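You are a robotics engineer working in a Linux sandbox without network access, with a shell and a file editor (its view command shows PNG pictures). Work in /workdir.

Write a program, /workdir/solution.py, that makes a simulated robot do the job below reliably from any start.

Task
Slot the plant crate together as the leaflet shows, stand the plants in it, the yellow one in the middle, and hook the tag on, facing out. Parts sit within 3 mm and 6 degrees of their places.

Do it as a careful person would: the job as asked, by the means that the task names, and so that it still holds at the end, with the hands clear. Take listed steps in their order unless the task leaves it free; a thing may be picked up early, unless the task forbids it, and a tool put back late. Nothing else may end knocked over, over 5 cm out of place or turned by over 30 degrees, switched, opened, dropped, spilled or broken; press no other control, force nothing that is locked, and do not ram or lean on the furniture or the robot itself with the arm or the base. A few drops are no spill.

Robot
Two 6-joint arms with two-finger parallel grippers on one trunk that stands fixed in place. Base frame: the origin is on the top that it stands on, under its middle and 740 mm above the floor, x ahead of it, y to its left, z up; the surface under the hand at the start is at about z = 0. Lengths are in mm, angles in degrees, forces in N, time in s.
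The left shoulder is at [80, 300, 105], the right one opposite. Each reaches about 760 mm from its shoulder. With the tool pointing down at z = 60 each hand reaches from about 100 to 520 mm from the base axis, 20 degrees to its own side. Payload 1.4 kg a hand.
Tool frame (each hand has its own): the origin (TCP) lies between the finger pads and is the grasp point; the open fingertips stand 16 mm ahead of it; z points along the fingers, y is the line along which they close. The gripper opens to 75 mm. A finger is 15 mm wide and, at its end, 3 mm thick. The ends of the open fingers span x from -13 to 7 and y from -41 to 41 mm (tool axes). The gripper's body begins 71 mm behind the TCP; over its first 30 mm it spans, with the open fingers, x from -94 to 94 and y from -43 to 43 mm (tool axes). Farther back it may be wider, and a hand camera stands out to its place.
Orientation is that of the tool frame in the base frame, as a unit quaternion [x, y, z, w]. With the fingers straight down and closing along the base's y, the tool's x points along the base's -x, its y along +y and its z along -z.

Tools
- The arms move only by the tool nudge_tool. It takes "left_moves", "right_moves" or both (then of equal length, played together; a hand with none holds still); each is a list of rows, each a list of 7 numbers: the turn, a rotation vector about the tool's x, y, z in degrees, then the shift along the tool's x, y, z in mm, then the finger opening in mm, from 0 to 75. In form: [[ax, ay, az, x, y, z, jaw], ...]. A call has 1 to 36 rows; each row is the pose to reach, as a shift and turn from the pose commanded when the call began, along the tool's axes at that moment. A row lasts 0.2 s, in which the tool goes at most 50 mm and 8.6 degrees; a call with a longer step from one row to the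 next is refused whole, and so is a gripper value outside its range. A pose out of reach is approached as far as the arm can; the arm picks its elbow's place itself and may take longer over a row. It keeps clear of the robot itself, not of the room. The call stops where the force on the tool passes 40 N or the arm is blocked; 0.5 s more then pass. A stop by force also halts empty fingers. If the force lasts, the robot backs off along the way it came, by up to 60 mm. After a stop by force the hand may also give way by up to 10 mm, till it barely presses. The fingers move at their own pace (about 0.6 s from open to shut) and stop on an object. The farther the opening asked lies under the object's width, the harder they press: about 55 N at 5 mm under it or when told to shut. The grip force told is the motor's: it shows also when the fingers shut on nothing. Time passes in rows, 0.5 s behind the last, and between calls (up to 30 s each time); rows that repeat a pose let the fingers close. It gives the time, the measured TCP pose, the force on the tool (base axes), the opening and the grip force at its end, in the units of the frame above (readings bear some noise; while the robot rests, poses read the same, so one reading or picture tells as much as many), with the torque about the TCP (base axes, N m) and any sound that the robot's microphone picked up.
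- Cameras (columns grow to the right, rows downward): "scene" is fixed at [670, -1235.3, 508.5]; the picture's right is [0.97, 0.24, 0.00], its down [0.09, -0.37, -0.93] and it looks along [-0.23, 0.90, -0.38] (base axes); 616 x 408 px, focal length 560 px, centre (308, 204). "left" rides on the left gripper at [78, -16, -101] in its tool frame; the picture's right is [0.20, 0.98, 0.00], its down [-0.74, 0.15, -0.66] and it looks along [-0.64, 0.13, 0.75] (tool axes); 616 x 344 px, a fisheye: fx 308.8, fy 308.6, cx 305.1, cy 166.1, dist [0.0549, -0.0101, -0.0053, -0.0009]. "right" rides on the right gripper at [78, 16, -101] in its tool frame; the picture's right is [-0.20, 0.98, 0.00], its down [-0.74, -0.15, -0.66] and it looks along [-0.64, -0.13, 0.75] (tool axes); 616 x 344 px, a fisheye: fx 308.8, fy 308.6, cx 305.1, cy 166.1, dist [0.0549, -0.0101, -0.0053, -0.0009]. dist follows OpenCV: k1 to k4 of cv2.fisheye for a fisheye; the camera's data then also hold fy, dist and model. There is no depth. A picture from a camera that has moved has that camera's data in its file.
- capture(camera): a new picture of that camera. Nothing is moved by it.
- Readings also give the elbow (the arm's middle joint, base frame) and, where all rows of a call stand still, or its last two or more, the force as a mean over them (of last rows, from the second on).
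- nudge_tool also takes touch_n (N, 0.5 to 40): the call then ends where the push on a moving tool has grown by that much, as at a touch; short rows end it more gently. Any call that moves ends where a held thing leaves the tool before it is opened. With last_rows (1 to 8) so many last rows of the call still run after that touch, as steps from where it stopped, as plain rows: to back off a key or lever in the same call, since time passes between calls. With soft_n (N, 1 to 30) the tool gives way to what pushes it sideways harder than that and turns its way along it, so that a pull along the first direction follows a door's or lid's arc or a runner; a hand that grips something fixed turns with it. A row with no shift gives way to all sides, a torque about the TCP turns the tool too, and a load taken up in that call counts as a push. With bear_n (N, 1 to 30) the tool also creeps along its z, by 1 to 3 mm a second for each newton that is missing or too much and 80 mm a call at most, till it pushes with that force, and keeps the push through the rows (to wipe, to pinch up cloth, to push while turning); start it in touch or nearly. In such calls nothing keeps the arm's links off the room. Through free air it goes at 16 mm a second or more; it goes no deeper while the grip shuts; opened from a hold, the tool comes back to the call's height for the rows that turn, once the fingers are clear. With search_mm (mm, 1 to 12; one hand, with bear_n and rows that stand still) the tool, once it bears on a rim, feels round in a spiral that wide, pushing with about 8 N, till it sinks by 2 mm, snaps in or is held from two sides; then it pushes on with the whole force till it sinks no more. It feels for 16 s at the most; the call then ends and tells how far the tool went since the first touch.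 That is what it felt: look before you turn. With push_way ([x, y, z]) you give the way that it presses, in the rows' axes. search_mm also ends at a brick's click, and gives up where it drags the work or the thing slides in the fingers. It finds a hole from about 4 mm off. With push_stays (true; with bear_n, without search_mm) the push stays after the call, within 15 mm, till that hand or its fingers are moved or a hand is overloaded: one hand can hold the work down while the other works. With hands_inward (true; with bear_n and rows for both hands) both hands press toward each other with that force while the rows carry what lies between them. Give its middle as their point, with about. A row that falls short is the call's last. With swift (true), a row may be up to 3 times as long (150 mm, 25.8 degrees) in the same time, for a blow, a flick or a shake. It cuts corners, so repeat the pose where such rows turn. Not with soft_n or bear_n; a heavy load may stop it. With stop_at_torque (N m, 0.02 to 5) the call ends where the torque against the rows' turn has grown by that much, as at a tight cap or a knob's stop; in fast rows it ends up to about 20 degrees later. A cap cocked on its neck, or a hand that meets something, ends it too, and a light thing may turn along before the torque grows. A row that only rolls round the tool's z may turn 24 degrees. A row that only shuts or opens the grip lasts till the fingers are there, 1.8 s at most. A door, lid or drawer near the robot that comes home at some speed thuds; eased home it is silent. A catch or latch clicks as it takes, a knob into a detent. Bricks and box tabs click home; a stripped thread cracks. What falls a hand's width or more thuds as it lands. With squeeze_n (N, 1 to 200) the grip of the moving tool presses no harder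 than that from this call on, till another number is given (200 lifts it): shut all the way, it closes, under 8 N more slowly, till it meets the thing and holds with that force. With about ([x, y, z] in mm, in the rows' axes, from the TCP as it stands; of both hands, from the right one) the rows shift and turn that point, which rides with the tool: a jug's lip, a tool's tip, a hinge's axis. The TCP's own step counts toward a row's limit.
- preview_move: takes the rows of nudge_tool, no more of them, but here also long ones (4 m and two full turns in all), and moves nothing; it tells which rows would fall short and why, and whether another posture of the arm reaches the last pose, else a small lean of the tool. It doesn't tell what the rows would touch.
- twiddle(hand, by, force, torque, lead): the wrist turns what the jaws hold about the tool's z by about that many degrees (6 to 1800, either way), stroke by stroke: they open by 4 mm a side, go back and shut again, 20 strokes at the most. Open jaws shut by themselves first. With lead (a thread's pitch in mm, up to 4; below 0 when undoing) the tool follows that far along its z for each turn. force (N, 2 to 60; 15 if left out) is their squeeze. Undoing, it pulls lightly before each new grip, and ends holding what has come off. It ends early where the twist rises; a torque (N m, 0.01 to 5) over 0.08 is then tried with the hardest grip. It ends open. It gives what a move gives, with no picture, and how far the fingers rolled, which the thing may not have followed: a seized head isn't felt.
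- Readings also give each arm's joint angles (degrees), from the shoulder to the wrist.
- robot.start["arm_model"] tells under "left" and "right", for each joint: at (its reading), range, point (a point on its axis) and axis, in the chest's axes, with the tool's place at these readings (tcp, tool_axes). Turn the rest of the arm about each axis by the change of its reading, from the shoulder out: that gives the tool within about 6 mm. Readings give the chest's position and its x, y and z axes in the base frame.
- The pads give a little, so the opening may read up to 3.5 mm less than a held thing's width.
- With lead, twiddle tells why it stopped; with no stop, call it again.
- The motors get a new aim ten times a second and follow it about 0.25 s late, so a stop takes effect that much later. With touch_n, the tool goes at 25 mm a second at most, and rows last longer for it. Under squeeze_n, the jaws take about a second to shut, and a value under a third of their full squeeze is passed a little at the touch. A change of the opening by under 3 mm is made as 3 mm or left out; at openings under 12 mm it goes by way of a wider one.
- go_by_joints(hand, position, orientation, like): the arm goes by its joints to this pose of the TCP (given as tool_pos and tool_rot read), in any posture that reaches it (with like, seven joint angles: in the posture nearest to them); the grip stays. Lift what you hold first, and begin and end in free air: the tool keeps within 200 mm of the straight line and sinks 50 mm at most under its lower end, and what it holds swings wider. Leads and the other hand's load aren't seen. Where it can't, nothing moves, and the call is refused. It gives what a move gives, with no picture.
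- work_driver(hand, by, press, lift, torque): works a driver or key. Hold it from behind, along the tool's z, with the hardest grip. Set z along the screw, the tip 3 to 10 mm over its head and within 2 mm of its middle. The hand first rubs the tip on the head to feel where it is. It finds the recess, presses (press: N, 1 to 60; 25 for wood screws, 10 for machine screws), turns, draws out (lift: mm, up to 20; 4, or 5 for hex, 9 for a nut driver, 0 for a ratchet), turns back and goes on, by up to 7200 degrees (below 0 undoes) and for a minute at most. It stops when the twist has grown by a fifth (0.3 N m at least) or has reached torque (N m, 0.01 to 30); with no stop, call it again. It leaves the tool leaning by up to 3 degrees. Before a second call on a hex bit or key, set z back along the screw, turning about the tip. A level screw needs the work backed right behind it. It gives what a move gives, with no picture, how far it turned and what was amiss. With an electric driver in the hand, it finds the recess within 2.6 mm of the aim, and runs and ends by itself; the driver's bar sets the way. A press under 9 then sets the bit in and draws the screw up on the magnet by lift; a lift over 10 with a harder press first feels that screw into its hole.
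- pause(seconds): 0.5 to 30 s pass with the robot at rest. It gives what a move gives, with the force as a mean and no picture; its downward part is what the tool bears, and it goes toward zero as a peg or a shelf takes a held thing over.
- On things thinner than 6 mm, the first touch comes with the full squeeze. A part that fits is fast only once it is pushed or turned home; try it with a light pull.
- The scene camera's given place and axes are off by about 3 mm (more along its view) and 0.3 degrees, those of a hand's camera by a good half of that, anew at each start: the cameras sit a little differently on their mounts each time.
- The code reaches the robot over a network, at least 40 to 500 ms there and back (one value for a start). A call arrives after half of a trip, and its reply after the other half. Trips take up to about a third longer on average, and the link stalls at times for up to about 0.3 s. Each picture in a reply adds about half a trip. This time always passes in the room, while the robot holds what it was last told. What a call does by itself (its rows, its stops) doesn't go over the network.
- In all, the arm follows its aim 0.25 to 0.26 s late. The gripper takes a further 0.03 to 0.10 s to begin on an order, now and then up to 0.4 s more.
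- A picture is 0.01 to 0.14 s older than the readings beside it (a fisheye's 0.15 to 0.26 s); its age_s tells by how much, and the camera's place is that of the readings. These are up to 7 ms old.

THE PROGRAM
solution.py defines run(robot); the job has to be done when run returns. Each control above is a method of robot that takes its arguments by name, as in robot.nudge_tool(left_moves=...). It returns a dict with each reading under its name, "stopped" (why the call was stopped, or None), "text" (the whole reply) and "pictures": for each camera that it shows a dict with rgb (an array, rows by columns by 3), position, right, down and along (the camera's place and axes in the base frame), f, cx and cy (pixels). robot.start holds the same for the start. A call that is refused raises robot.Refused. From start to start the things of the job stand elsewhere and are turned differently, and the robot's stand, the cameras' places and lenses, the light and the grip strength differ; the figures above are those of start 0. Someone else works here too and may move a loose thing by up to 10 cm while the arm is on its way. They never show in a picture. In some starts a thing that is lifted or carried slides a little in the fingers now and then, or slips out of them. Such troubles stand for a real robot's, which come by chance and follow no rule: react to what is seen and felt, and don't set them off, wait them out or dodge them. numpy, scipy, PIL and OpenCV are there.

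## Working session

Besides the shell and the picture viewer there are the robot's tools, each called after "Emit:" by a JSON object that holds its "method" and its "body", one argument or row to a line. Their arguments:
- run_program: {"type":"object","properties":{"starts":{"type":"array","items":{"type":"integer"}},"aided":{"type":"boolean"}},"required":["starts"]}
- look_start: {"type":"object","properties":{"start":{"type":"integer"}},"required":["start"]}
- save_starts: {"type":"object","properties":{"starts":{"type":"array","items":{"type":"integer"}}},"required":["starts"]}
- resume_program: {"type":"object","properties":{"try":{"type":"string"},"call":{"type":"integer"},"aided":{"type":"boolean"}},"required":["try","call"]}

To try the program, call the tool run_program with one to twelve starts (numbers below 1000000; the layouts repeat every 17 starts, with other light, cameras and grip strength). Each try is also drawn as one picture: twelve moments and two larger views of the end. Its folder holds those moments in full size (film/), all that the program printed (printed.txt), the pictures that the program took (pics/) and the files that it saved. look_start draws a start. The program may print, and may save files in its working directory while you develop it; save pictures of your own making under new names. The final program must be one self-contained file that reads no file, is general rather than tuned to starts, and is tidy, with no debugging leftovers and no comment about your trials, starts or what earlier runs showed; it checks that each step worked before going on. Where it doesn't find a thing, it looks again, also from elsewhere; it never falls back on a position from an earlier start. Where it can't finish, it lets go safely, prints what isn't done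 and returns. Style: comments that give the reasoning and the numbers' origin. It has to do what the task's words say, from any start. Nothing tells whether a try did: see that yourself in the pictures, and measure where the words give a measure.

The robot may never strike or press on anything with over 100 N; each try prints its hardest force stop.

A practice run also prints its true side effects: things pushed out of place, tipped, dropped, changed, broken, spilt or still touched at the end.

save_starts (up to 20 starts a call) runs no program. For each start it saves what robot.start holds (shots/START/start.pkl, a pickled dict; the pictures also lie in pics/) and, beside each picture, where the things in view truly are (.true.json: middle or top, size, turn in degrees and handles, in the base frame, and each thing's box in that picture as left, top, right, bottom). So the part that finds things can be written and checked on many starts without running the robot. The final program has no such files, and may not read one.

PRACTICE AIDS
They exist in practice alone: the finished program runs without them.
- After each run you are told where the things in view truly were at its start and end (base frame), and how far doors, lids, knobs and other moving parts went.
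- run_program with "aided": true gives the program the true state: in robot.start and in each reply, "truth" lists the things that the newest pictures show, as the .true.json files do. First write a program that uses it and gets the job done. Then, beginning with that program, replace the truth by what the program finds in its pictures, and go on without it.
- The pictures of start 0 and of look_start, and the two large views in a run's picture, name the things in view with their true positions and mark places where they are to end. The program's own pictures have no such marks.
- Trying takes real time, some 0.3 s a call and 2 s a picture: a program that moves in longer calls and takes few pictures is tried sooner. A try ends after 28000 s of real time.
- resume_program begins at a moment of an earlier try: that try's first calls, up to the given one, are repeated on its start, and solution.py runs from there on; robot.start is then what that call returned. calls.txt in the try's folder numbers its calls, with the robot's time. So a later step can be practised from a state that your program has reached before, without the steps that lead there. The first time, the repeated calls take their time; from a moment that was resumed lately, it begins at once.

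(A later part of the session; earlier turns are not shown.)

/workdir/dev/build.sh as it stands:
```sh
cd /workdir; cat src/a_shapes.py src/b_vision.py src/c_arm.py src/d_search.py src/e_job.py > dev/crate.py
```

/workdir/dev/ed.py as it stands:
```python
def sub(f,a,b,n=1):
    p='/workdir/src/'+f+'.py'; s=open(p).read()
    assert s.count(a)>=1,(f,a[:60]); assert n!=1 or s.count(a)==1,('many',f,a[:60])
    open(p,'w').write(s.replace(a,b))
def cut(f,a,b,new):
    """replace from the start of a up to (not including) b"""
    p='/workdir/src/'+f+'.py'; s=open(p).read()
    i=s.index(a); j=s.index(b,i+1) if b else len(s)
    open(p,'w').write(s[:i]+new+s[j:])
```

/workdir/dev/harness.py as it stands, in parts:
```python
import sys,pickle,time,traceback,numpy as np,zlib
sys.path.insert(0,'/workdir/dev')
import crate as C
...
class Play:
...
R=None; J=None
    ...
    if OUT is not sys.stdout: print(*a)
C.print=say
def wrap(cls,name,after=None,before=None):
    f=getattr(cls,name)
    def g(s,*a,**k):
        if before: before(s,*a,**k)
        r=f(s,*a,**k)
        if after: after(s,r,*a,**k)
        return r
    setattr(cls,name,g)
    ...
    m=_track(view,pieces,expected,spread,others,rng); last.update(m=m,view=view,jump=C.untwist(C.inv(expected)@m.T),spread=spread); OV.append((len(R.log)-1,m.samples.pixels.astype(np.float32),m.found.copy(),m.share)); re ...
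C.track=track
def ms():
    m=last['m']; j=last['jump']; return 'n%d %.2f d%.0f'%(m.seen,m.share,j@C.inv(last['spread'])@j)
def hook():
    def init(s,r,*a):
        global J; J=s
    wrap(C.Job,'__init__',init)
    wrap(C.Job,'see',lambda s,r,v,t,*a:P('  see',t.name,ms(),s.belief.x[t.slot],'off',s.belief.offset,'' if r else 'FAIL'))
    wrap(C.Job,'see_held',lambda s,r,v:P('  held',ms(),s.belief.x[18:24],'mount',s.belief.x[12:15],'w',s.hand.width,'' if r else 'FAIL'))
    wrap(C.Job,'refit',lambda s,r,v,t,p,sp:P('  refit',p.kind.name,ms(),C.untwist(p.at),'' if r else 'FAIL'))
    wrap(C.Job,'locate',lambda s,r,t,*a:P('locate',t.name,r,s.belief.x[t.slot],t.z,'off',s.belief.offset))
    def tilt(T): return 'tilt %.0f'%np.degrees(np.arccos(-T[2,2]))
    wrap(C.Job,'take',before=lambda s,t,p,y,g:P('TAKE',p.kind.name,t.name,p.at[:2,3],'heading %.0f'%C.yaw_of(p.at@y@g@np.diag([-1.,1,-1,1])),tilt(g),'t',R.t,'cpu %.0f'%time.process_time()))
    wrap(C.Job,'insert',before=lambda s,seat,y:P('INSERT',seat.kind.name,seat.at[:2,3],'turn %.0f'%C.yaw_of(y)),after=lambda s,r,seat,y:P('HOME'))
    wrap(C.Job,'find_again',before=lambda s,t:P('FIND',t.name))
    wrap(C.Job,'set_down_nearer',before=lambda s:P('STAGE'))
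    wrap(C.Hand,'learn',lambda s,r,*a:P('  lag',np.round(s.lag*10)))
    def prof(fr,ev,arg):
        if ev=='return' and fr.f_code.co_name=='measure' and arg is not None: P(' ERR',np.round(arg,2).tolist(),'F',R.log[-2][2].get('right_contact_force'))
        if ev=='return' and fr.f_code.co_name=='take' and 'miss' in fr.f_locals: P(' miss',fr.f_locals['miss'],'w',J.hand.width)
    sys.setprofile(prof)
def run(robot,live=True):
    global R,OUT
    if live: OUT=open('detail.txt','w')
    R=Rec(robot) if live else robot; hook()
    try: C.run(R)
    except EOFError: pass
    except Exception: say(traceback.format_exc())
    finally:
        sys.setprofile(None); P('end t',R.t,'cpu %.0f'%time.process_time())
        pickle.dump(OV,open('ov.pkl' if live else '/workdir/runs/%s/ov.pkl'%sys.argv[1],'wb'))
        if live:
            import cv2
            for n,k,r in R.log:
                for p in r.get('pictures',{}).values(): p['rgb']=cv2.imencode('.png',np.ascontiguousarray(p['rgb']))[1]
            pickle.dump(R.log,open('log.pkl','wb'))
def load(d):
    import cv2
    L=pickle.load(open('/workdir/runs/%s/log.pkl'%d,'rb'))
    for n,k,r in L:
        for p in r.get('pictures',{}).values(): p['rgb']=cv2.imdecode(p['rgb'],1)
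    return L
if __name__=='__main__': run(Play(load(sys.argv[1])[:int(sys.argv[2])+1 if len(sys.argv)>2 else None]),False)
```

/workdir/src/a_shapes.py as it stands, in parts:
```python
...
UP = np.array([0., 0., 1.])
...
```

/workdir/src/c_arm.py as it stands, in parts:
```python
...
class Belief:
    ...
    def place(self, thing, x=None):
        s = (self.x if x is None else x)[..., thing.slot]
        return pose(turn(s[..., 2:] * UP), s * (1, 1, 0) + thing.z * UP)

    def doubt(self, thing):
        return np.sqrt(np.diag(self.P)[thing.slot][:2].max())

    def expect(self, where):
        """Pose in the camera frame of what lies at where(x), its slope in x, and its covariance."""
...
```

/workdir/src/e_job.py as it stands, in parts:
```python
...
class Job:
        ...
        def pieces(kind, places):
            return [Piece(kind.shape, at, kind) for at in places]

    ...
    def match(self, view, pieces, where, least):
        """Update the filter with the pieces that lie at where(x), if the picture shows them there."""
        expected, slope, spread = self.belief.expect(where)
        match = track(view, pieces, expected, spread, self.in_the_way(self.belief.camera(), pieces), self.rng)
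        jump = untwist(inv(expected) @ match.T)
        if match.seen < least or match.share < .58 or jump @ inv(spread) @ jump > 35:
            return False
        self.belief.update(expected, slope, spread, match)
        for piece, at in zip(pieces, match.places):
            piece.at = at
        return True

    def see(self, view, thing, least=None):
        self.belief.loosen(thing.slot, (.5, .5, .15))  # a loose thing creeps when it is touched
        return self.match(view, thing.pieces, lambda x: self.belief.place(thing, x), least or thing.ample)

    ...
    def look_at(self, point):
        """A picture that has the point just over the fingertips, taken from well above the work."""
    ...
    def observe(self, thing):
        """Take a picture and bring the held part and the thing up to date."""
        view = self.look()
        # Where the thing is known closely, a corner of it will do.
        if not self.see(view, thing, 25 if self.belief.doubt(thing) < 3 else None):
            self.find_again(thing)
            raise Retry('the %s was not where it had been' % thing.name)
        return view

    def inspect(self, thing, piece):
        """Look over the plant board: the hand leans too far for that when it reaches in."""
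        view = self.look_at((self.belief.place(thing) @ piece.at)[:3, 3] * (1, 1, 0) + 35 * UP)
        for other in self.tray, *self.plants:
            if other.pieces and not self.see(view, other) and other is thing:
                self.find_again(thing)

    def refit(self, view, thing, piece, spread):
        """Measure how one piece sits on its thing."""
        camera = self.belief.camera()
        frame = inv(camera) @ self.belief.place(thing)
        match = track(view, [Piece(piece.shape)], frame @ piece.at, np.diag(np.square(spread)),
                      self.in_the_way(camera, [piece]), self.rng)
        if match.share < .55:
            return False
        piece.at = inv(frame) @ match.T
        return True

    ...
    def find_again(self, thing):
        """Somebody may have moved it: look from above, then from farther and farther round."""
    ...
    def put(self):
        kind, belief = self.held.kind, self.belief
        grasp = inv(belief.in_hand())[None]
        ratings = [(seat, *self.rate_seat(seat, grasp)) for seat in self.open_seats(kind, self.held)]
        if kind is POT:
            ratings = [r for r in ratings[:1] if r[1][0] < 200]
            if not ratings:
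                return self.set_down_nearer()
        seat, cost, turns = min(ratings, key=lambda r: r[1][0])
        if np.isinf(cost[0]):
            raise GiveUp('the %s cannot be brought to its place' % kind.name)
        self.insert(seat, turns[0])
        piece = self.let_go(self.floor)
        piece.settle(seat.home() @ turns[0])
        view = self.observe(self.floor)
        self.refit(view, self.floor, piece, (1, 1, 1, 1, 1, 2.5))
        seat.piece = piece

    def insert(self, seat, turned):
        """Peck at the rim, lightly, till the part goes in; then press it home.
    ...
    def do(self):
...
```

Emit:
{"method": "run_program", "body": {
  "starts": [0,1,2,7]
}}

```text
start 0: the program ran to its end; ended at 204 s after 109 calls; force stops 0; side effects: crate post3 is still touched; picture: runs/011_start0/film.png
truly, at the start (base frame, mm): crate floor middle [467.0, -282.0, 10.0], turned -39.0 degrees; grooved corner post middle [91.0, -97.0, 44.0], turned -41.0 degrees; grooved corner post middle [130.0, -131.0, 44.0], turned 49.0 degrees; grooved corner post middle [169.0, -165.0, 44.0], turned 49.0 degrees; grooved corner post middle [209.0, -199.0, 44.0], turned -41.0 degrees; long slat middle [301.0, 26.0, 33.0], turned -41.0 degrees; long slat middle [261.0, -19.0, 33.0], turned -41.0 degrees; end slat middle [165.0, -42.0, 33.0], turned -41.0 degrees; end slat middle [253.0, -118.0, 33.0], turned -41.0 degrees; pink dwarf dianthus middle [603.0, -474.0, 54.0], turned 44.0 degrees; yellow dwarf dianthus middle [700.0, -548.0, 54.0], turned 114.0 degrees; pink dwarf dianthus middle [710.0, -442.0, 54.0], turned -176.0 degrees; chalk tag middle [579.0, -580.0, 34.0], turned -46.0 degrees; plant crate leaflet middle [563.0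, 4.0, 133.0], turned -45.0 degrees; crate timber board middle [222.0, -65.0, 10.0], turned -41.0 degrees
truly, at the end (base frame, mm): crate floor middle [467.0, -282.0, 10.0], turned -39.0 degrees; grooved corner post middle [408.0, -177.0, 44.0], turned -130.0 degrees; grooved corner post middle [130.0, -131.0, 44.0], turned 49.0 degrees; grooved corner post middle [383.0, -289.0, 155.0], turned 93.0 degrees; grooved corner post middle [209.0, -199.0, 44.0], turned -41.0 degrees; long slat middle [301.0, 26.0, 33.0], turned -41.0 degrees; long slat middle [261.0, -19.0, 33.0], turned -41.0 degrees; end slat middle [165.0, -42.0, 33.0], turned -41.0 degrees; end slat middle [253.0, -118.0, 33.0], turned -41.0 degrees; pink dwarf dianthus middle [603.0, -474.0, 54.0], turned 44.0 degrees; yellow dwarf dianthus middle [700.0, -548.0, 54.0], turned 114.0 degrees; pink dwarf dianthus middle [710.0, -442.0, 54.0], turned -176.0 degrees; chalk tag middle [579.0, -580.0, 34.0], turned -46.0 degrees; crate timber board middle [222.0, -65.0, 10.0], turned -41.0 degrees; plant crate leaflet middle [563.0, 4.0, 133.0], turned -45.0 degrees; crate plant board middle [652.0, -511.0, 24.0], turned -46.0 degrees
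Trying again: the crate floor was not where it had been
Trying again: the crate floor was not where it had been
Trying again: the crate floor was not where it had been
Trying again: the crate floor was not where it had been
Trying again: the crate floor was not where it had been
Trying again: the crate floor was not where it had been
Trying again: the crate floor was not where it had been
Trying again: the crate floor was not where it had been
Trying again: the crate floor was not where it had been
Stopped: the crate floor was not where it had been

start 1: the program ran to its end; ended at 197 s after 111 calls; force stops 0; side effects: crate post1 is still touched; picture: runs/011_start1/film.png
truly, at the start (base frame, mm): crate floor middle [445.0, -216.0, 10.0], turned -47.0 degrees; grooved corner post middle [113.0, -43.0, 44.0], turned -44.0 degrees; grooved corner post middle [150.0, -79.0, 44.0], turned 46.0 degrees; grooved corner post middle [188.0, -116.0, 44.0], turned 46.0 degrees; grooved corner post middle [225.0, -152.0, 44.0], turned -44.0 degrees; long slat middle [330.0, 67.0, 33.0], turned -44.0 degrees; long slat middle [288.0, 24.0, 33.0], turned -44.0 degrees; end slat middle [190.0, 7.0, 33.0], turned -44.0 degrees; end slat middle [273.0, -74.0, 33.0], turned -44.0 degrees; pink dwarf dianthus middle [613.0, -401.0, 54.0], turned 63.0 degrees; yellow dwarf dianthus middle [730.0, -437.0, 54.0], turned 133.0 degrees; pink dwarf dianthus middle [703.0, -334.0, 54.0], turned -157.0 degrees; chalk tag middle [627.0, -508.0, 34.0], turned -27.0 degrees; crate plant board middle [671.0, -419.0, 24.0], turned -27.0 degrees; crate timber board middle [246.0, -19.0, 10.0], turned -44.0 degrees; plant crate leaflet middle [654.0, 17.0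, 133.0], turned -45.0 degrees
truly, at the end (base frame, mm): crate floor middle [445.0, -216.0, 10.0], turned -47.0 degrees; grooved corner post middle [365.0, -236.0, 150.0], turned -168.0 degrees; grooved corner post middle [150.0, -79.0, 44.0], turned 46.0 degrees; grooved corner post middle [187.0, -116.0, 44.0], turned 46.0 degrees; grooved corner post middle [400.0, -104.0, 44.0], turned -137.0 degrees; long slat middle [330.0, 67.0, 33.0], turned -44.0 degrees; long slat middle [288.0, 24.0, 33.0], turned -44.0 degrees; end slat middle [190.0, 7.0, 33.0], turned -44.0 degrees; end slat middle [273.0, -74.0, 33.0], turned -44.0 degrees; pink dwarf dianthus middle [613.0, -401.0, 54.0], turned 63.0 degrees; yellow dwarf dianthus middle [730.0, -437.0, 54.0], turned 133.0 degrees; pink dwarf dianthus middle [703.0, -334.0, 54.0], turned -157.0 degrees; chalk tag middle [627.0, -508.0, 34.0], turned -27.0 degrees; crate timber board middle [246.0, -19.0, 10.0], turned -44.0 degrees; plant crate leaflet middle [654.0, 17.0, 133.0], turned -45.0 degrees; crate plant board middle [671.0, -419.0, 24.0], turned -27.0 degrees
Trying again: the crate floor was not where it had been
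Trying again: the crate floor was not where it had been
Trying again: the crate floor was not where it had been
Trying again: the crate floor was not where it had been
Trying again: the crate floor was not where it had been
Trying again: the crate floor was not where it had been
Trying again: the crate floor was not where it had been
Trying again: the crate floor was not where it had been
Trying again: the crate floor was not where it had been
Stopped: the crate floor was not where it had been

start 2: the program ran to its end; ended at 130 s after 85 calls; force stops 0; side effects: crate post1 is still touched; picture: runs/011_start2/film.png
truly, at the start (base frame, mm): crate floor middle [374.0, -328.0, 10.0], turned -28.0 degrees; grooved corner post middle [93.0, -64.0, 44.0], turned -51.0 degrees; grooved corner post middle [126.0, -105.0, 44.0], turned 39.0 degrees; grooved corner post middle [159.0, -145.0, 44.0], turned 39.0 degrees; grooved corner post middle [192.0, -185.0, 44.0], turned -51.0 degrees; long slat middle [321.0, 20.0, 33.0], turned -51.0 degrees; long slat middle [274.0, -18.0, 33.0], turned -51.0 degrees; end slat middle [176.0, -23.0, 33.0], turned -51.0 degrees; end slat middle [249.0, -113.0, 33.0], turned -51.0 degrees; pink dwarf dianthus middle [607.0, -462.0, 54.0], turned 58.0 degrees; yellow dwarf dianthus middle [719.0, -509.0, 54.0], turned 128.0 degrees; pink dwarf dianthus middle [702.0, -404.0, 54.0], turned -162.0 degrees; chalk tag middle [610.0, -570.0, 34.0], turned -32.0 degrees; crate timber board middle [228.0, -55.0, 10.0], turned -51.0 degrees; crate plant board middle [663.0, -485.0, 24.0], turned -32.0 degrees; plant crate leaflet middle [666.0, -63.0, 133.0], turned -46.0 degrees
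truly, at the end (base frame, mm): crate floor middle [374.0, -328.0, 10.0], turned -28.0 degrees; grooved corner post middle [294.0, -324.0, 150.0], turned 175.0 degrees; grooved corner post middle [126.0, -105.0, 44.0], turned 39.0 degrees; grooved corner post middle [159.0, -145.0, 44.0], turned 39.0 degrees; grooved corner post middle [192.0, -185.0, 44.0], turned -51.0 degrees; long slat middle [321.0, 20.0, 33.0], turned -51.0 degrees; long slat middle [274.0, -18.0, 33.0], turned -51.0 degrees; end slat middle [176.0, -23.0, 33.0], turned -51.0 degrees; end slat middle [249.0, -113.0, 33.0], turned -51.0 degrees; pink dwarf dianthus middle [607.0, -462.0, 54.0], turned 58.0 degrees; yellow dwarf dianthus middle [719.0, -509.0, 54.0], turned 128.0 degrees; pink dwarf dianthus middle [702.0, -404.0, 54.0], turned -162.0 degrees; chalk tag middle [610.0, -570.0, 34.0], turned -32.0 degrees; crate timber board middle [228.0, -55.0, 10.0], turned -51.0 degrees; crate plant board middle [663.0, -485.0, 24.0], turned -32.0 degrees
Trying again: the crate floor was not where it had been
Trying again: the crate floor was not where it had been
Trying again: the crate floor was not where it had been
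Trying again: the crate floor was not where it had been
Trying again: the crate floor was not where it had been
Trying again: the crate floor was not where it had been
Trying again: the crate floor was not where it had been
Trying again: the crate floor was not where it had been
Trying again: the crate floor was not where it had been
Stopped: the crate floor was not where it had been

start 7: the program ran to its end; ended at 178 s after 84 calls; force stops 0; side effects: crate post1 is still touched; picture: runs/011_start7/film.png
truly, at the start (base frame, mm): crate floor middle [465.0, -273.0, 10.0], turned -54.0 degrees; grooved corner post middle [109.0, -107.0, 44.0], turned -44.0 degrees; grooved corner post middle [147.0, -143.0, 44.0], turned 46.0 degrees; grooved corner post middle [184.0, -179.0, 44.0], turned 46.0 degrees; grooved corner post middle [222.0, -215.0, 44.0], turned -44.0 degrees; long slat middle [324.0, 6.0, 33.0], turned -44.0 degrees; long slat middle [283.0, -38.0, 33.0], turned -44.0 degrees; end slat middle [186.0, -55.0, 33.0], turned -44.0 degrees; end slat middle [269.0, -136.0, 33.0], turned -44.0 degrees; pink dwarf dianthus middle [620.0, -456.0, 54.0], turned 56.0 degrees; yellow dwarf dianthus middle [731.0, -506.0, 54.0], turned 126.0 degrees; pink dwarf dianthus middle [717.0, -400.0, 54.0], turned -164.0 degrees; chalk tag middle [620.0, -564.0, 34.0], turned -34.0 degrees; crate timber board middle [241.0, -81.0, 10.0], turned -44.0 degrees; plant crate leaflet middle [585.0, -13.0, 133.0], turned -50.0 degrees; crate plant board middle [675.0, -481.0, 24.0], turned -34.0 degrees
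truly, at the end (base frame, mm): crate floor middle [465.0, -273.0, 10.0], turned -54.0 degrees; grooved corner post middle [353.0, -282.0, 162.0], turned -177.0 degrees; grooved corner post middle [146.0, -143.0, 44.0], turned 46.0 degrees; grooved corner post middle [184.0, -179.0, 44.0], turned 46.0 degrees; grooved corner post middle [222.0, -215.0, 44.0], turned -44.0 degrees; long slat middle [324.0, 6.0, 33.0], turned -44.0 degrees; long slat middle [283.0, -38.0, 33.0], turned -44.0 degrees; end slat middle [186.0, -55.0, 33.0], turned -44.0 degrees; end slat middle [269.0, -136.0, 33.0], turned -44.0 degrees; pink dwarf dianthus middle [620.0, -456.0, 54.0], turned 56.0 degrees; yellow dwarf dianthus middle [731.0, -506.0, 54.0], turned 126.0 degrees; pink dwarf dianthus middle [717.0, -400.0, 54.0], turned -164.0 degrees; chalk tag middle [620.0, -564.0, 34.0], turned -34.0 degrees; crate timber board middle [241.0, -81.0, 10.0], turned -44.0 degrees; plant crate leaflet middle [585.0, -13.0, 133.0], turned -50.0 degrees; crate plant board middle [675.0, -481.0, 24.0], turned -34.0 degrees
Trying again: the crate floor was not where it had been
Trying again: the crate floor was not where it had been
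Trying again: the crate floor was not where it had been
Trying again: the crate floor was not where it had been
Trying again: the crate floor was not where it had been
Trying again: the crate floor was not where it had been
Trying again: the crate floor was not where it had been
Trying again: the crate floor was not where it had been
Trying again: the crate floor was not where it had been
Stopped: the crate floor was not where it had been
```

```bash
cd /workdir && for s in 0 1 2 7; do echo == $s; grep -B7 -A2 -m1 FIND runs/011_start$s/detail.txt | cut -c1-130; done; grep -h locate runs/011_start*/detail.txt | cut -c1-100 | head -24
```

```text
== 0
[42]   see timber board n396 0.91 d1 [223.  -69.2 -41.8] off [-0.1 -0.4  0.5  0.5  3.3 -1.5] 
[42]   lag [ 5.  3. -0. -1.  4.  6.]
[46]   held n99 0.77 d3 [-1.5 -0.  -0.2 -0.2  0.2  0. ] mount [ 1.6 -0.8  0.5] w 23.4 
[46]  miss [ 1.5 -0.5 -0.8 -0.1 -0.3 -0.5] w 23.4
[46] INSERT post [112.  45.] turn 0
[49]   held n130 0.84 d2 [-1.7 -0.  -0.2 -0.3 -0.4  0.1] mount [ 1.7 -0.8  0.3] w 23.0 
[49]   see crate floor n45 0.90 d0 [ 464.3 -291.1  -40.1] off [-0.1 -0.3  0.3  0.7  3.3 -1.5] FAIL
[49] FIND crate floor
[51]   held n131 0.83 d0 [-1.6 -0.  -0.3 -0.3 -0.6  0.1] mount [ 1.7 -0.8  0.3] w 23.0 
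[51]   see crate floor n198 0.93 d2 [ 465.2 -289.5  -39.9] off [-0.1 -0.8  0.3  0.8  2.4 -1.3] 
== 1
[44]   see timber board n670 0.91 d0 [235.4 -12.8 -43.6] off [-0.   1.7 -0.6  1.9 -0.   1.5] 
[44]   lag [ 3.  3. -1. -1.  0.  2.]
[48]   held n99 0.91 d2 [-1.1  0.  -1.4  0.1  0.  -0. ] mount [-1.6  0.   0.5] w 23.2 
[48]  miss [0.8 1.1 0.9 0.  0.1 0.4] w 23.2
[48] INSERT post [112.  45.] turn 0
[51]   held n100 0.59 d1 [-0.9  0.  -1.2  0.1  0.   0. ] mount [-1.6  0.   0.6] w 23.2 
[51]   see crate floor n70 0.93 d3 [ 439.2 -205.5  -45.5] off [-0.   1.6 -0.7  2.  -0.   1.5] FAIL
[51] FIND crate floor
[53]   held n111 0.91 d1 [-0.1  0.   2.6  0.1 -3.   0.1] mount [-1.6  0.   0.6] w 23.2 
[53]   see crate floor n238 0.91 d1 [ 442.4 -209.9  -45.7] off [ 0.   1.2 -0.9  2.  -0.5  1.6] 
== 2
[42]   see timber board n438 0.88 d1 [234.5 -60.9 -51.4] off [ 0.1 -0.3  0.7 -0.6  1.7 -0.8] 
[42]   lag [ 3.  1.  2. -2.  5.  5.]
[46]   held n131 0.84 d4 [ 0.3 -0.   0.6 -0.3 -0.   0.1] mount [ 1.7 -0.5  0.5] w 23.6 
[46]  miss [-0.1 -0.7 -1.1 -0.2 -0.5 -0.1] w 23.6
[46] INSERT post [112.  45.] turn 0
[49]   held n140 0.92 d1 [ 0.4 -0.   0.5 -0.4 -0.3  0.1] mount [ 1.8 -0.6  0.5] w 23.2 
[49]   see crate floor n74 0.93 d0 [ 369.  -334.3  -29. ] off [ 0.  -0.3  0.6 -0.5  1.6 -0.8] FAIL
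[49] FIND crate floor
[51]   held n138 0.83 d0 [ 0.4 -0.   0.4 -0.5 -0.3  0.1] mount [ 1.8 -0.6  0.5] w 23.2 
[51]   see crate floor n103 0.95 d1 [ 372.6 -333.7  -28.9] off [ 0.  -0.9  0.2 -0.5  1.4 -0.8] 
== 7
[42]   see timber board n417 0.89 d1 [247.  -74.1 -43.6] off [-0.1  1.  -0.8 -1.5 -0.2  2.4] 
[42]   lag [ 3.  6. -1. -3.  4.  1.]
[46]   held n73 0.85 d0 [-0.7  0.   1.4  0.1 -0.  -0. ] mount [-0.2 -0.  -0.1] w 23.0 
[46]  miss [ 0.5  1.  -1.6  0.2 -0.4  0.1] w 23.0
[46] INSERT post [112.  45.] turn 0
[49]   held n101 0.92 d1 [-0.7  0.   1.3  0.1 -0.3 -0.1] mount [-0.2 -0.  -0. ] w 23.0 
[49]   see crate floor n30 0.84 d0 [ 476.1 -268.9  -53.8] off [-0.1  0.9 -0.8 -1.4 -0.2  2.4] FAIL
[49] FIND crate floor
[51]   held n101 0.82 d0 [-0.7 -0.   1.4  0.2 -0.4 -0.1] mount [-0.2 -0.  -0.1] w 23.0 
[51]   see crate floor n234 0.91 d1 [ 474.9 -269.7  -53.8] off [-0.   0.3 -0.9 -1.2 -0.5  2.5] 
[38] locate timber board True [223.2 -72.2 -42.1] 0.0 off [ 0.   0.4  0.3  0.7  2.4 -1.3]
[38] locate crate floor True [ 464.3 -291.1  -40.1] 0.0 off [ 0.   0.4  0.3  0.7  2.4 -1.3]
[38] locate plant board True [ 637.9 -516.2  -45.5] 0.0 off [ 0.   0.4  0.3  0.7  2.4 -1.3]
[38] locate pink plant True [ 586.3 -482.8    0. ] 8.0 off [ 0.   0.4  0.3  0.7  2.4 -1.3]
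[38] locate yellow plant True [ 671.4 -555.2    0. ] 8.0 off [ 0.   0.4  0.3  0.7  2.4 -1.3]
[38] locate other pink plant True [ 680.4 -449.     0.1] 8.0 off [ 0.   0.4  0.3  0.7  2.4 -1.3]
[38] locate timber board True [235.6 -10.  -44. ] 0.0 off [-0.   1.9  0.3  1.  -0.8  1.6]
[38] locate crate floor True [ 439.2 -205.5  -45.5] 0.0 off [-0.   1.9  0.3  1.  -0.8  1.6]
[38] locate plant board True [ 652.7 -418.5  -25.1] 0.0 off [-0.   1.9  0.3  1.  -0.8  1.6]
[38] locate pink plant True [ 593.6 -379.3   -0. ] 8.0 off [-0.   1.9  0.3  1.  -0.8  1.6]
[38] locate yellow plant True [ 722.6 -435.2    0. ] 8.0 off [-0.   1.9  0.3  1.  -0.8  1.6]
[38] locate other pink plant True [ 678.5 -330.3    0.1] 8.0 off [-0.   1.9  0.3  1.  -0.8  1.6]
[38] locate timber board True [228.6 -62.8 -51.4] 0.0 off [-0.  -0.1  0.  -0.1  1.  -0.8]
[38] locate crate floor True [ 369.  -334.3  -29. ] 0.0 off [-0.  -0.1  0.  -0.1  1.  -0.8]
[38] locate plant board True [ 659.8 -490.1  -32. ] 0.0 off [-0.  -0.1  0.  -0.1  1.  -0.8]
[38] locate pink plant True [ 597.6 -463.5    0. ] 8.0 off [-0.  -0.1  0.  -0.1  1.  -0.8]
[38] locate yellow plant True [ 702.5 -510.6    0. ] 8.0 off [-0.  -0.1  0.  -0.1  1.  -0.8]
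[38] locate other pink plant True [ 687.6 -407.5    0. ] 8.0 off [-0.  -0.1  0.  -0.1  1.  -0.8]
[38] locate timber board True [249.2 -75.1 -43.8] 0.0 off [-0.   1.3 -0.5 -1.8 -0.6  2.5]
[38] locate crate floor True [ 476.1 -268.9  -53.8] 0.0 off [-0.   1.3 -0.5 -1.8 -0.6  2.5]
[38] locate plant board True [ 686.7 -480.4  -33.2] 0.0 off [-0.   1.3 -0.5 -1.8 -0.6  2.5]
[38] locate pink plant True [ 621.6 -450.6    0.1] 8.0 off [-0.   1.3 -0.5 -1.8 -0.6  2.5]
[38] locate yellow plant True [ 725.5 -502.2   -0. ] 8.0 off [-0.   1.3 -0.5 -1.8 -0.6  2.5]
[38] locate other pink plant True [ 710.3 -400.3   -0.1] 8.0 off [-0.   1.3 -0.5 -1.8 -0.6  2.5]
```

```bash
cd /workdir && python3 - <<'E'
import sys; sys.path.insert(0,'/workdir/dev')
from ed import *
A,B,Cc,D,E='a_shapes','b_vision','c_arm','d_search','e_job'
sub(E,'''        """Update the filter with the pieces that lie at where(x), if the picture shows them there."""''','''        """Whether the picture shows the pieces at where(x), or None if too little of them is in view."""''')
sub(E,'''        if match.seen < least or match.share < .58 or''','''        if match.seen < least:
            return None
        if match.share < .58 or''')
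sub(E,'''        # Where the thing is known closely, a corner of it will do.
        if not self.see(view, thing, 25 if self.belief.doubt(thing) < 3 else None):''','''        if self.see(view, thing, 25) is False:  # its place is known closely, so a corner of it will do''')
sub(Cc,'''    def doubt(self, thing):
        return np.sqrt(np.diag(self.P)[thing.slot][:2].max())

''','')
cut(E,"    def inspect(self","    def refit(",'''    def inspect(self, thing, piece):
        """Look over the thing before reaching in: from near by, the camera sees little of it."""
        view = self.look_at((self.belief.place(thing) @ piece.at)[:3, 3] * (1, 1, 0) + 30 * UP)
        group = (self.tray, *self.plants)
        for other in group if thing in group else [thing]:
            if other.pieces and not self.see(view, other) and other is thing:
                self.find_again(thing)

''')
sub(E,'''        kind, belief = self.held.kind, self.belief
        grasp = inv''','''        kind, belief = self.held.kind, self.belief
        self.inspect(self.floor, self.floor.pieces[0])
        grasp = inv''')
E
sh dev/build.sh
```

```text
(no output)
```

Emit:
{"method": "run_program", "body": {
  "starts": [0,1,2,7]
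}}

```text
start 0: the program ran to its end; ended at 240 s after 126 calls; force stops 0; side effects: none; picture: runs/012_start0/film.png
truly, at the start (base frame, mm): crate floor middle [467.0, -282.0, 10.0], turned -39.0 degrees; grooved corner post middle [91.0, -97.0, 44.0], turned -41.0 degrees; grooved corner post middle [130.0, -131.0, 44.0], turned 49.0 degrees; grooved corner post middle [169.0, -165.0, 44.0], turned 49.0 degrees; grooved corner post middle [209.0, -199.0, 44.0], turned -41.0 degrees; long slat middle [301.0, 26.0, 33.0], turned -41.0 degrees; long slat middle [261.0, -19.0, 33.0], turned -41.0 degrees; end slat middle [165.0, -42.0, 33.0], turned -41.0 degrees; end slat middle [253.0, -118.0, 33.0], turned -41.0 degrees; pink dwarf dianthus middle [603.0, -474.0, 54.0], turned 44.0 degrees; yellow dwarf dianthus middle [700.0, -548.0, 54.0], turned 114.0 degrees; pink dwarf dianthus middle [710.0, -442.0, 54.0], turned -176.0 degrees; chalk tag middle [579.0, -580.0, 34.0], turned -46.0 degrees; plant crate leaflet middle [563.0, 4.0, 133.0], turned -45.0 degrees; crate timber board middle [222.0, -65.0, 10.0], turned -41.0 degrees
truly, at the end (base frame, mm): crate floor middle [467.0, -282.0, 10.0], turned -39.0 degrees; grooved corner post middle [582.0, -318.0, 44.0], turned 141.0 degrees; grooved corner post middle [130.0, -131.0, 44.0], turned 49.0 degrees; grooved corner post middle [525.0, -387.0, 44.0], turned 51.0 degrees; grooved corner post middle [209.0, -199.0, 44.0], turned -41.0 degrees; long slat middle [301.0, 26.0, 33.0], turned -41.0 degrees; long slat middle [261.0, -19.0, 33.0], turned -41.0 degrees; end slat middle [165.0, -42.0, 33.0], turned -41.0 degrees; end slat middle [253.0, -118.0, 33.0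], turned -41.0 degrees; pink dwarf dianthus middle [603.0, -474.0, 54.0], turned 44.0 degrees; yellow dwarf dianthus middle [700.0, -548.0, 54.0], turned 114.0 degrees; pink dwarf dianthus middle [710.0, -442.0, 54.0], turned -176.0 degrees; chalk tag middle [579.0, -580.0, 34.0], turned -46.0 degrees; crate timber board middle [222.0, -65.0, 10.0], turned -41.0 degrees; plant crate leaflet middle [563.0, 4.0, 133.0], turned -45.0 degrees
Trying again: the arm stopped: out of reach
Trying again: the arm stopped: out of reach
Trying again: the arm stopped: out of reach
Trying again: the arm stopped: out of reach
Trying again: the arm stopped: out of reach
Trying again: the arm stopped: out of reach
Trying again: the arm stopped: out of reach
Trying again: the arm stopped: out of reach
Trying again: the arm stopped: out of reach
Stopped: the arm stopped: out of reach

start 1: the program ran to its end; ended at 647 s after 368 calls; force stops 0; side effects: crate tag is still touched; picture: runs/012_start1/film.png
truly, at the start (base frame, mm): crate floor middle [445.0, -216.0, 10.0], turned -47.0 degrees; grooved corner post middle [113.0, -43.0, 44.0], turned -44.0 degrees; grooved corner post middle [150.0, -79.0, 44.0], turned 46.0 degrees; grooved corner post middle [188.0, -116.0, 44.0], turned 46.0 degrees; grooved corner post middle [225.0, -152.0, 44.0], turned -44.0 degrees; long slat middle [330.0, 67.0, 33.0], turned -44.0 degrees; long slat middle [288.0, 24.0, 33.0], turned -44.0 degrees; end slat middle [190.0, 7.0, 33.0], turned -44.0 degrees; end slat middle [273.0, -74.0, 33.0], turned -44.0 degrees; pink dwarf dianthus middle [613.0, -401.0, 54.0], turned 63.0 degrees; yellow dwarf dianthus middle [730.0, -437.0, 54.0], turned 133.0 degrees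; pink dwarf dianthus middle [703.0, -334.0, 54.0], turned -157.0 degrees; chalk tag middle [627.0, -508.0, 34.0], turned -27.0 degrees; crate plant board middle [671.0, -419.0, 24.0], turned -27.0 degrees; crate timber board middle [246.0, -19.0, 10.0], turned -44.0 degrees; plant crate leaflet middle [654.0, 17.0, 133.0], turned -45.0 degrees
truly, at the end (base frame, mm): crate floor middle [445.0, -216.0, 10.0], turned -47.0 degrees; grooved corner post middle [401.0, -103.0, 44.0], turned -136.0 degrees; grooved corner post middle [334.0, -165.0, 44.0], turned -47.0 degrees; grooved corner post middle [489.0, -328.0, 44.0], turned 44.0 degrees; grooved corner post middle [555.0, -266.0, 44.0], turned 134.0 degrees; long slat middle [409.0, -248.0, 45.0], turned 133.0 degrees; long slat middle [481.0, -183.0, 45.0], turned 133.0 degrees; end slat middle [524.0, -299.0, 45.0], turned -137.0 degrees; end slat middle [365.0, -133.0, 45.0], turned 43.0 degrees; pink dwarf dianthus middle [492.0, -264.0, 54.0], turned 80.0 degrees; yellow dwarf dianthus middle [446.0, -216.0, 54.0], turned 177.0 degrees; pink dwarf dianthus middle [399.0, -169.0, 54.0], turned -97.0 degrees; chalk tag middle [388.0, -234.0, 147.0], turned 13.0 degrees; crate timber board middle [245.0, -19.0, 10.0], turned -44.0 degrees; plant crate leaflet middle [654.0, 17.0, 133.0], turned -45.0 degrees; crate plant board middle [671.0, -420.0, 24.0], turned -27.0 degrees
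Stopped: the tag cannot be brought to its place

start 2: the program ran to its end; ended at 439 s after 256 calls; force stops 0; side effects: none; picture: runs/012_start2/film.png
truly, at the start (base frame, mm): crate floor middle [374.0, -328.0, 10.0], turned -28.0 degrees; grooved corner post middle [93.0, -64.0, 44.0], turned -51.0 degrees; grooved corner post middle [126.0, -105.0, 44.0], turned 39.0 degrees; grooved corner post middle [159.0, -145.0, 44.0], turned 39.0 degrees; grooved corner post middle [192.0, -185.0, 44.0], turned -51.0 degrees; long slat middle [321.0, 20.0, 33.0], turned -51.0 degrees; long slat middle [274.0, -18.0, 33.0], turned -51.0 degrees; end slat middle [176.0, -23.0, 33.0], turned -51.0 degrees; end slat middle [249.0, -113.0, 33.0], turned -51.0 degrees; pink dwarf dianthus middle [607.0, -462.0, 54.0], turned 58.0 degrees; yellow dwarf dianthus middle [719.0, -509.0, 54.0], turned 128.0 degrees; pink dwarf dianthus middle [702.0, -404.0, 54.0], turned -162.0 degrees; chalk tag middle [610.0, -570.0, 34.0], turned -32.0 degrees; crate timber board middle [228.0, -55.0, 10.0], turned -51.0 degrees; crate plant board middle [663.0, -485.0, 24.0], turned -32.0 degrees; plant crate leaflet middle [666.0, -63.0, 133.0], turned -46.0 degrees
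truly, at the end (base frame, mm): crate floor middle [374.0, -328.0, 10.0], turned -28.0 degrees; grooved corner post middle [494.0, -341.0, 44.0], turned 151.0 degrees; grooved corner post middle [297.0, -236.0, 44.0], turned -119.0 degrees; grooved corner post middle [451.0, -420.0, 44.0], turned 62.0 degrees; grooved corner post middle [254.0, -314.0, 44.0], turned -29.0 degrees; long slat middle [350.0, -369.0, 45.0], turned 152.0 degrees; long slat middle [396.0, -286.0, 45.0], turned 152.0 degrees; end slat middle [273.0, -274.0, 45.0], turned -119.0 degrees; end slat middle [475.0, -381.0, 45.0], turned 62.0 degrees; pink dwarf dianthus middle [607.0, -462.0, 54.0], turned 58.0 degrees; yellow dwarf dianthus middle [719.0, -509.0, 54.0], turned 128.0 degrees; pink dwarf dianthus middle [702.0, -404.0, 54.0], turned -162.0 degrees; chalk tag middle [610.0, -570.0, 34.0], turned -32.0 degrees; crate plant board middle [663.0, -485.0, 24.0], turned -32.0 degrees; plant crate leaflet middle [666.0, -63.0, 133.0], turned -46.0 degrees; crate timber board middle [228.0, -55.0, 10.0], turned -51.0 degrees
Stopped: no plant is within reach

start 7: the program ran to its end; ended at 810 s after 360 calls; force stops 0; side effects: none; picture: runs/012_start7/film.png
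truly, at the start (base frame, mm): crate floor middle [465.0, -273.0, 10.0], turned -54.0 degrees; grooved corner post middle [109.0, -107.0, 44.0], turned -44.0 degrees; grooved corner post middle [147.0, -143.0, 44.0], turned 46.0 degrees; grooved corner post middle [184.0, -179.0, 44.0], turned 46.0 degrees; grooved corner post middle [222.0, -215.0, 44.0], turned -44.0 degrees; long slat middle [324.0, 6.0, 33.0], turned -44.0 degrees; long slat middle [283.0, -38.0, 33.0], turned -44.0 degrees; end slat middle [186.0, -55.0, 33.0], turned -44.0 degrees; end slat middle [269.0, -136.0, 33.0], turned -44.0 degrees; pink dwarf dianthus middle [620.0, -456.0, 54.0], turned 56.0 degrees; yellow dwarf dianthus middle [731.0, -506.0, 54.0], turned 126.0 degrees; pink dwarf dianthus middle [717.0, -400.0, 54.0], turned -164.0 degrees; chalk tag middle [620.0, -564.0, 34.0], turned -34.0 degrees; crate timber board middle [241.0, -81.0, 10.0], turned -44.0 degrees; plant crate leaflet middle [585.0, -13.0, 133.0], turned -50.0 degrees; crate plant board middle [675.0, -481.0, 24.0], turned -34.0 degrees
truly, at the end (base frame, mm): crate floor middle [465.0, -273.0, 10.0], turned -54.0 degrees; grooved corner post middle [494.0, -390.0, 44.0], turned 37.0 degrees; grooved corner post middle [567.0, -336.0, 44.0], turned 126.0 degrees; grooved corner post middle [363.0, -208.0, 44.0], turned -54.0 degrees; long slat middle [427.0, -301.0, 45.0], turned 126.0 degrees; long slat middle [503.0, -245.0, 45.0], turned 126.0 degrees; end slat middle [397.0, -180.0, 45.0], turned 36.0 degrees; end slat middle [533.0, -364.0, 45.0], turned 36.0 degrees; pink dwarf dianthus middle [503.0, -326.0, 54.0], turned 63.0 degrees; yellow dwarf dianthus middle [731.0, -506.0, 54.0],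 turned 126.0 degrees; pink dwarf dianthus middle [426.0, -219.0, 54.0], turned -141.0 degrees; chalk tag middle [620.0, -564.0, 34.0], turned -34.0 degrees; crate plant board middle [675.0, -481.0, 24.0], turned -34.0 degrees; plant crate leaflet middle [585.0, -13.0, 133.0], turned -50.0 degrees; crate timber board middle [241.0, -81.0, 10.0], turned -44.0 degrees
Stopped: no plant is within reach
```

```bash
cd /workdir && python3 - <<'E'
s=open('dev/harness.py').read()
s=s.replace("def hook():",'''import io
STATES={}
SHARED=lambda:[C.POST,C.LONG,C.END,C.POT,C.TAG]+[k.shape for k in (C.POST,C.LONG,C.END,C.POT,C.TAG)]
class Pk(pickle.Pickler):
    def persistent_id(s,o):
        if o is R: return -1
        if isinstance(o,(C.Kind,C.Shape)):
            for i,k in enumerate(SHARED()):
                if o is k: return i
class Uk(pickle.Unpickler):
    def persistent_load(s,i): return R if i==-1 else SHARED()[i]
def snap(tag=None):
    f=io.BytesIO(); Pk(f).dump(J); STATES[len(R.log)-1 if tag is None else tag]=zlib.compress(f.getvalue())
def state(d,n):
    S=pickle.load(open('/workdir/runs/%s/states.pkl'%d,'rb'))
    if n not in S: print(list(S))
    return Uk(io.BytesIO(zlib.decompress(S[n]))).load()
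def hook():''')
s=s.replace("    wrap(C.Job,'find_again'","    wrap(C.Job,'choose',before=lambda s,*a:snap())\n    wrap(C.Job,'put',before=lambda s,*a:snap())\n    wrap(C.Job,'find_again'")
s=s.replace("        pickle.dump(OV,","        snap('end'); pickle.dump(STATES,open('states.pkl' if live else '/workdir/runs/%s/states.pkl'%sys.argv[1],'wb'))\n        pickle.dump(OV,")
s=s.replace("if __name__=='__main__': run(","if __name__=='__main__':\n  import harness; harness.run(").replace("run(Play(load(","run(harness.Play(load(")
open('dev/harness.py','w').write(s)
E
(python3 dev/harness.py 012_start1 > v/r1.txt; python3 dev/harness.py 012_start0 > v/r0.txt) & (python3 dev/harness.py 012_start2 > v/r2.txt; python3 dev/harness.py 012_start7 > v/r7.txt); wait; tail -qn2 v/r?.txt
python3 - <<'E'
import pickle
L=pickle.load(open('/workdir/runs/012_start0/log.pkl','rb'))
n=0
for i,(c,k,r) in enumerate(L):
    if 'out of reach' in r.get('text',''):
        print(i,r['text'][:700]); n+=1
        if n>1: break
E
grep -v -E "see |held |refit |lag " runs/012_start0/detail.txt | tail -32 | head -12| cut -c1-130
```

```text
[38] end t 36.9 cpu 9

[38] end t 30.1 cpu 10

[38] end t 29.9 cpu 9

[38] end t 46.7 cpu 9
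94 time: 180.6
left_tool_pos: [397.2, 297.0, 123.1]
left_tool_rot: [0.0, 1.0, 0.0, -0.006]
left_contact_force: [-0.9, 0.3, 0.8]
left_moment: [0.01, -0.03, -0.01]
left_width: 74.9
left_gripper_force: 0.0
left_joint angles: [0.4, 25.3, 0.0, 74.1, 81.4, 90.0, 0.5]
left_elbow: [193.0, 299.0, 344.2]
right_tool_pos: [204.5, -197.2, 71.5]
right_tool_rot: [-0.393, 0.908, 0.081, 0.121]
right_contact_force: [0.5, -1.2, 0.5]
right_moment: [0.03, 0.04, 0.0]
right_width: 44.3
right_gripper_force: 0.0
right_joint angles: [32.2, -26.0, 0.0, 136.0, 54.7, 83.0, -13.6]
right_elbow: [-20.9, -351.0, 342.0]
right hand out of reach, approached as far as the arm can: row 17 (row 17: the arm would meet the robot's bod
98 time: 188.0
left_tool_pos: [397.2, 297.0, 123.1]
left_tool_rot: [0.0, 1.0, 0.0, -0.006]
left_contact_force: [-0.8, 0.0, -0.3]
left_moment: [0.0, -0.01, -0.03]
left_width: 74.9
left_gripper_force: 0.0
left_joint angles: [0.4, 25.3, 0.0, 74.1, 81.4, 90.0, 0.5]
left_elbow: [193.0, 299.0, 344.2]
right_tool_pos: [204.2, -198.1, 73.1]
right_tool_rot: [-0.392, 0.909, 0.078, 0.119]
right_contact_force: [1.1, -0.5, 0.9]
right_moment: [-0.01, 0.04, -0.01]
right_width: 44.3
right_gripper_force: 0.0
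right_joint angles: [32.2, -25.9, 0.0, 135.6, 55.3, 83.3, -13.5]
right_elbow: [-20.9, -351.0, 342.9]
right hand out of reach, approached as far as the arm can: row 16 (row 16: the arm would meet the robot's 
[57]  ERR [-0.18, 0.08, 0.12, 5.84] F [3.6, -0.9, 2.6]
[59]  ERR [-0.37, -0.12, 0.12, 0.24] F [4.8, -0.4, 3.3]
[59] HOME
[63] TAKE post timber board [  26. -110.] heading -0 tilt 15 t 118.4 cpu 82
[74]  miss [ 0.6  0.5  0.1 -0.1 -0.  -0.2] w 23.0
[77] INSERT post [112. -45.] turn 0
[79]  ERR [4.84, -3.59, 0.41, 84.01] F [-4.9, 0.8, -2.7]
[81]  ERR [-1.11, 0.73, -0.15, 16.96] F [3.2, -0.7, 0.8]
[83]  ERR [0.48, 0.25, -0.04, 13.48] F [3.0, -0.5, 0.4]
[85]  ERR [0.38, 0.3, -0.03, 3.94] F [4.3, -1.6, 0.8]
[87]  ERR [0.43, 0.27, -0.02, 0.26] F [5.2, -0.8, 1.8]
[87] HOME
```

```bash
cd /workdir && cat v/r0.txt | cut -c1-200 | tail -20; python3 - <<'E'
import pickle
L=pickle.load(open('/workdir/runs/012_start0/log.pkl','rb'))
t=L[94][2]['text']; print(t[t.index('right hand out'):])
E
grep -E "TAKE|SAY" runs/012_start0/detail.txt | head -6
```

```text
    job.do()
    ~~~~~~^^
  File "/workdir/dev/crate.py", line 1503, in do
    self.survey()
    ~~~~~~~~~~~^^
  File "/workdir/dev/crate.py", line 1263, in survey
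    self.locate(thing, shots, self.arm.around(0, 350, 0), 520)
    ~~~~~~~~~~~^^^^^^^^^^^^^^^^^^^^^^^^^^^^^^^^^^^^^^^^^^^^^^^
  File "/workdir/dev/harness.py", line 30, in g
    r=f(s,*a,**k)
  File "/workdir/dev/crate.py", line 1233, in locate
    match = track(view, thing.pieces, expected, spread, others, self.rng)
  File "/workdir/dev/harness.py", line 37, in track
    m=_track(view,pieces,expected,spread,others,rng); last.update(m=m,view=view,jump=C.untwist(C.inv(expected)@m.T),spread=spread); OV.append((len(R.log)-1,m.samples.pixels.astype(np.float32),m.found.
  File "/workdir/dev/harness.py", line 37, in track
    m=_track(view,pieces,expected,spread,others,rng); last.update(m=m,view=view,jump=C.untwist(C.inv(expected)@m.T),spread=spread); OV.append((len(R.log)-1,m.samples.pixels.astype(np.float32),m.found.
                                                                                                                                                   ^^^^^
AttributeError: 'NoneType' object has no attribute 'log'

[38] end t 36.9 cpu 9
right hand out of reach, approached as far as the arm can: row 17 (row 17: the arm would meet the robot's body; short by 5.0 mm and 0.0 degrees)
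right joints allow a turn about the tool's z of: [0.0, -110.0]
chest position: [-0.1, -0.0, 105.1]
chest axes: [[1.0, 0.0, 0.0], [0.0, 1.0, 0.0], [0.0, 0.0, 1.0]]
[38] TAKE post timber board [ -78. -110.] heading 180 tilt 25 t 36.9 cpu 74
[63] TAKE post timber board [  26. -110.] heading -0 tilt 15 t 118.4 cpu 82
[91] TAKE post timber board [  78.6 -109.9] heading 90 tilt 15 t 169.8 cpu 87
[94] SAY Trying again: the arm stopped: out of reach
[94] TAKE post timber board [  78.4 -109.8] heading 89 tilt 15 t 180.6 cpu 89
[98] SAY Trying again: the arm stopped: out of reach
```

```bash
cd /workdir && sed -i 's/^C.track=track$//; s/^def hook():$/def hook():\n    C.track=track; C.print=say/; s/^C.print=say$//' dev/harness.py && ( (python3 dev/harness.py 012_start1 > v/r1.txt; python3 dev/harness.py 012_start0 > v/r0.txt) & (python3 dev/harness.py 012_start2 > v/r2.txt; python3 dev/harness.py 012_start7 > v/r7.txt); wait ); tail -qn2 v/r?.txt; for s in 1 2 7; do echo == $s; grep -E "TAKE|SAY|STAGE|FIND" runs/012_start$s/detail.txt | cut -c1-100; done
```

```text
[126] SAY Stopped: the arm stopped: out of reach
[126] end t 240.0 cpu 72
[368] SAY Stopped: the tag cannot be brought to its place
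[368] end t 647.1 cpu 132
[256] SAY Stopped: no plant is within reach
[256] end t 438.9 cpu 108
[360] SAY Stopped: no plant is within reach
[360] end t 809.5 cpu 130
== 1
[38] TAKE post timber board [  78. -110.] heading 180 tilt 20 t 30.1 cpu 70
[65] TAKE post timber board [  25.9 -110.1] heading -0 tilt 15 t 108.4 cpu 77
[96] TAKE post timber board [ -78.  -110.2] heading -180 tilt 15 t 160.4 cpu 83
[122] TAKE post timber board [ -26.1 -110.1] heading 90 tilt 15 t 205.0 cpu 90
[149] TAKE long slat timber board [-0.1 60.4] heading -180 tilt 15 t 251.3 cpu 98
[178] TAKE long slat timber board [  0.3 120.4] heading -180 tilt 15 t 306.2 cpu 106
[205] TAKE end slat timber board [ 58.3 -20.2] heading 0 tilt 15 t 355.1 cpu 112
[231] TAKE end slat timber board [-58.1 -20.1] heading -180 tilt 15 t 394.8 cpu 119
[262] TAKE plant pink plant [0. 0.] heading 0 tilt 30 t 446.8 cpu 128
[292] TAKE plant other pink plant [0. 0.] heading 15 tilt 45 t 501.1 cpu 138
[323] TAKE plant yellow plant [0. 0.] heading 0 tilt 55 t 563.7 cpu 151
[354] TAKE tag plant board [  0.4 -99.8] heading -1 tilt 40 t 622.3 cpu 160
[368] SAY Stopped: the tag cannot be brought to its place
== 2
[38] TAKE post timber board [ -78. -110.] heading 180 tilt 15 t 29.9 cpu 71
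[63] TAKE post timber board [  78. -110.] heading 0 tilt 15 t 101.9 cpu 75
[90] TAKE post timber board [  26.1 -109.8] heading -0 tilt 10 t 144.6 cpu 81
[117] TAKE post timber board [ -25.7 -109.7] heading 180 tilt 15 t 187.7 cpu 87
[142] TAKE long slat timber board [-0.1 60.3] heading 180 tilt 15 t 229.6 cpu 92
[167] TAKE long slat timber board [  0.3 120.2] heading 180 tilt 15 t 274.9 cpu 100
[195] TAKE end slat timber board [-58.2 -20.2] heading -180 tilt 30 t 324.4 cpu 108
[225] TAKE end slat timber board [ 58.1 -20. ] heading 0 tilt 25 t 385.0 cpu 119
[256] SAY Stopped: no plant is within reach
== 7
[38] TAKE post timber board [ -78. -110.] heading 180 tilt 25 t 46.7 cpu 72
[67] TAKE post timber board [  26. -110.] heading -0 tilt 25 t 140.3 cpu 76
[97] TAKE post timber board [ -26.1 -109.7] heading 90 tilt 15 t 202.3 cpu 81
[127] TAKE post timber board [  78.6 -109.8] heading 1 tilt 15 t 264.9 cpu 87
[153] TAKE long slat timber board [ 0.1 60.4] heading 180 tilt 25 t 315.0 cpu 91
[179] TAKE long slat timber board [  0.  120.5] heading 180 tilt 15 t 372.6 cpu 96
[219] TAKE end slat timber board [ 58.3 -20.4] heading 0 tilt 25 t 469.6 cpu 105
[247] TAKE end slat timber board [-58.4 -20.2] heading 0 tilt 15 t 529.9 cpu 114
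[278] TAKE plant other pink plant [0. 0.] heading 0 tilt 35 t 598.7 cpu 126
[308] TAKE plant pink plant [0. 0.] heading 15 tilt 55 t 670.0 cpu 138
[323] STAGE
[332] TAKE plant pink plant [0. 0.] heading 15 tilt 15 t 739.6 cpu 150
[360] SAY Stopped: no plant is within reach
```

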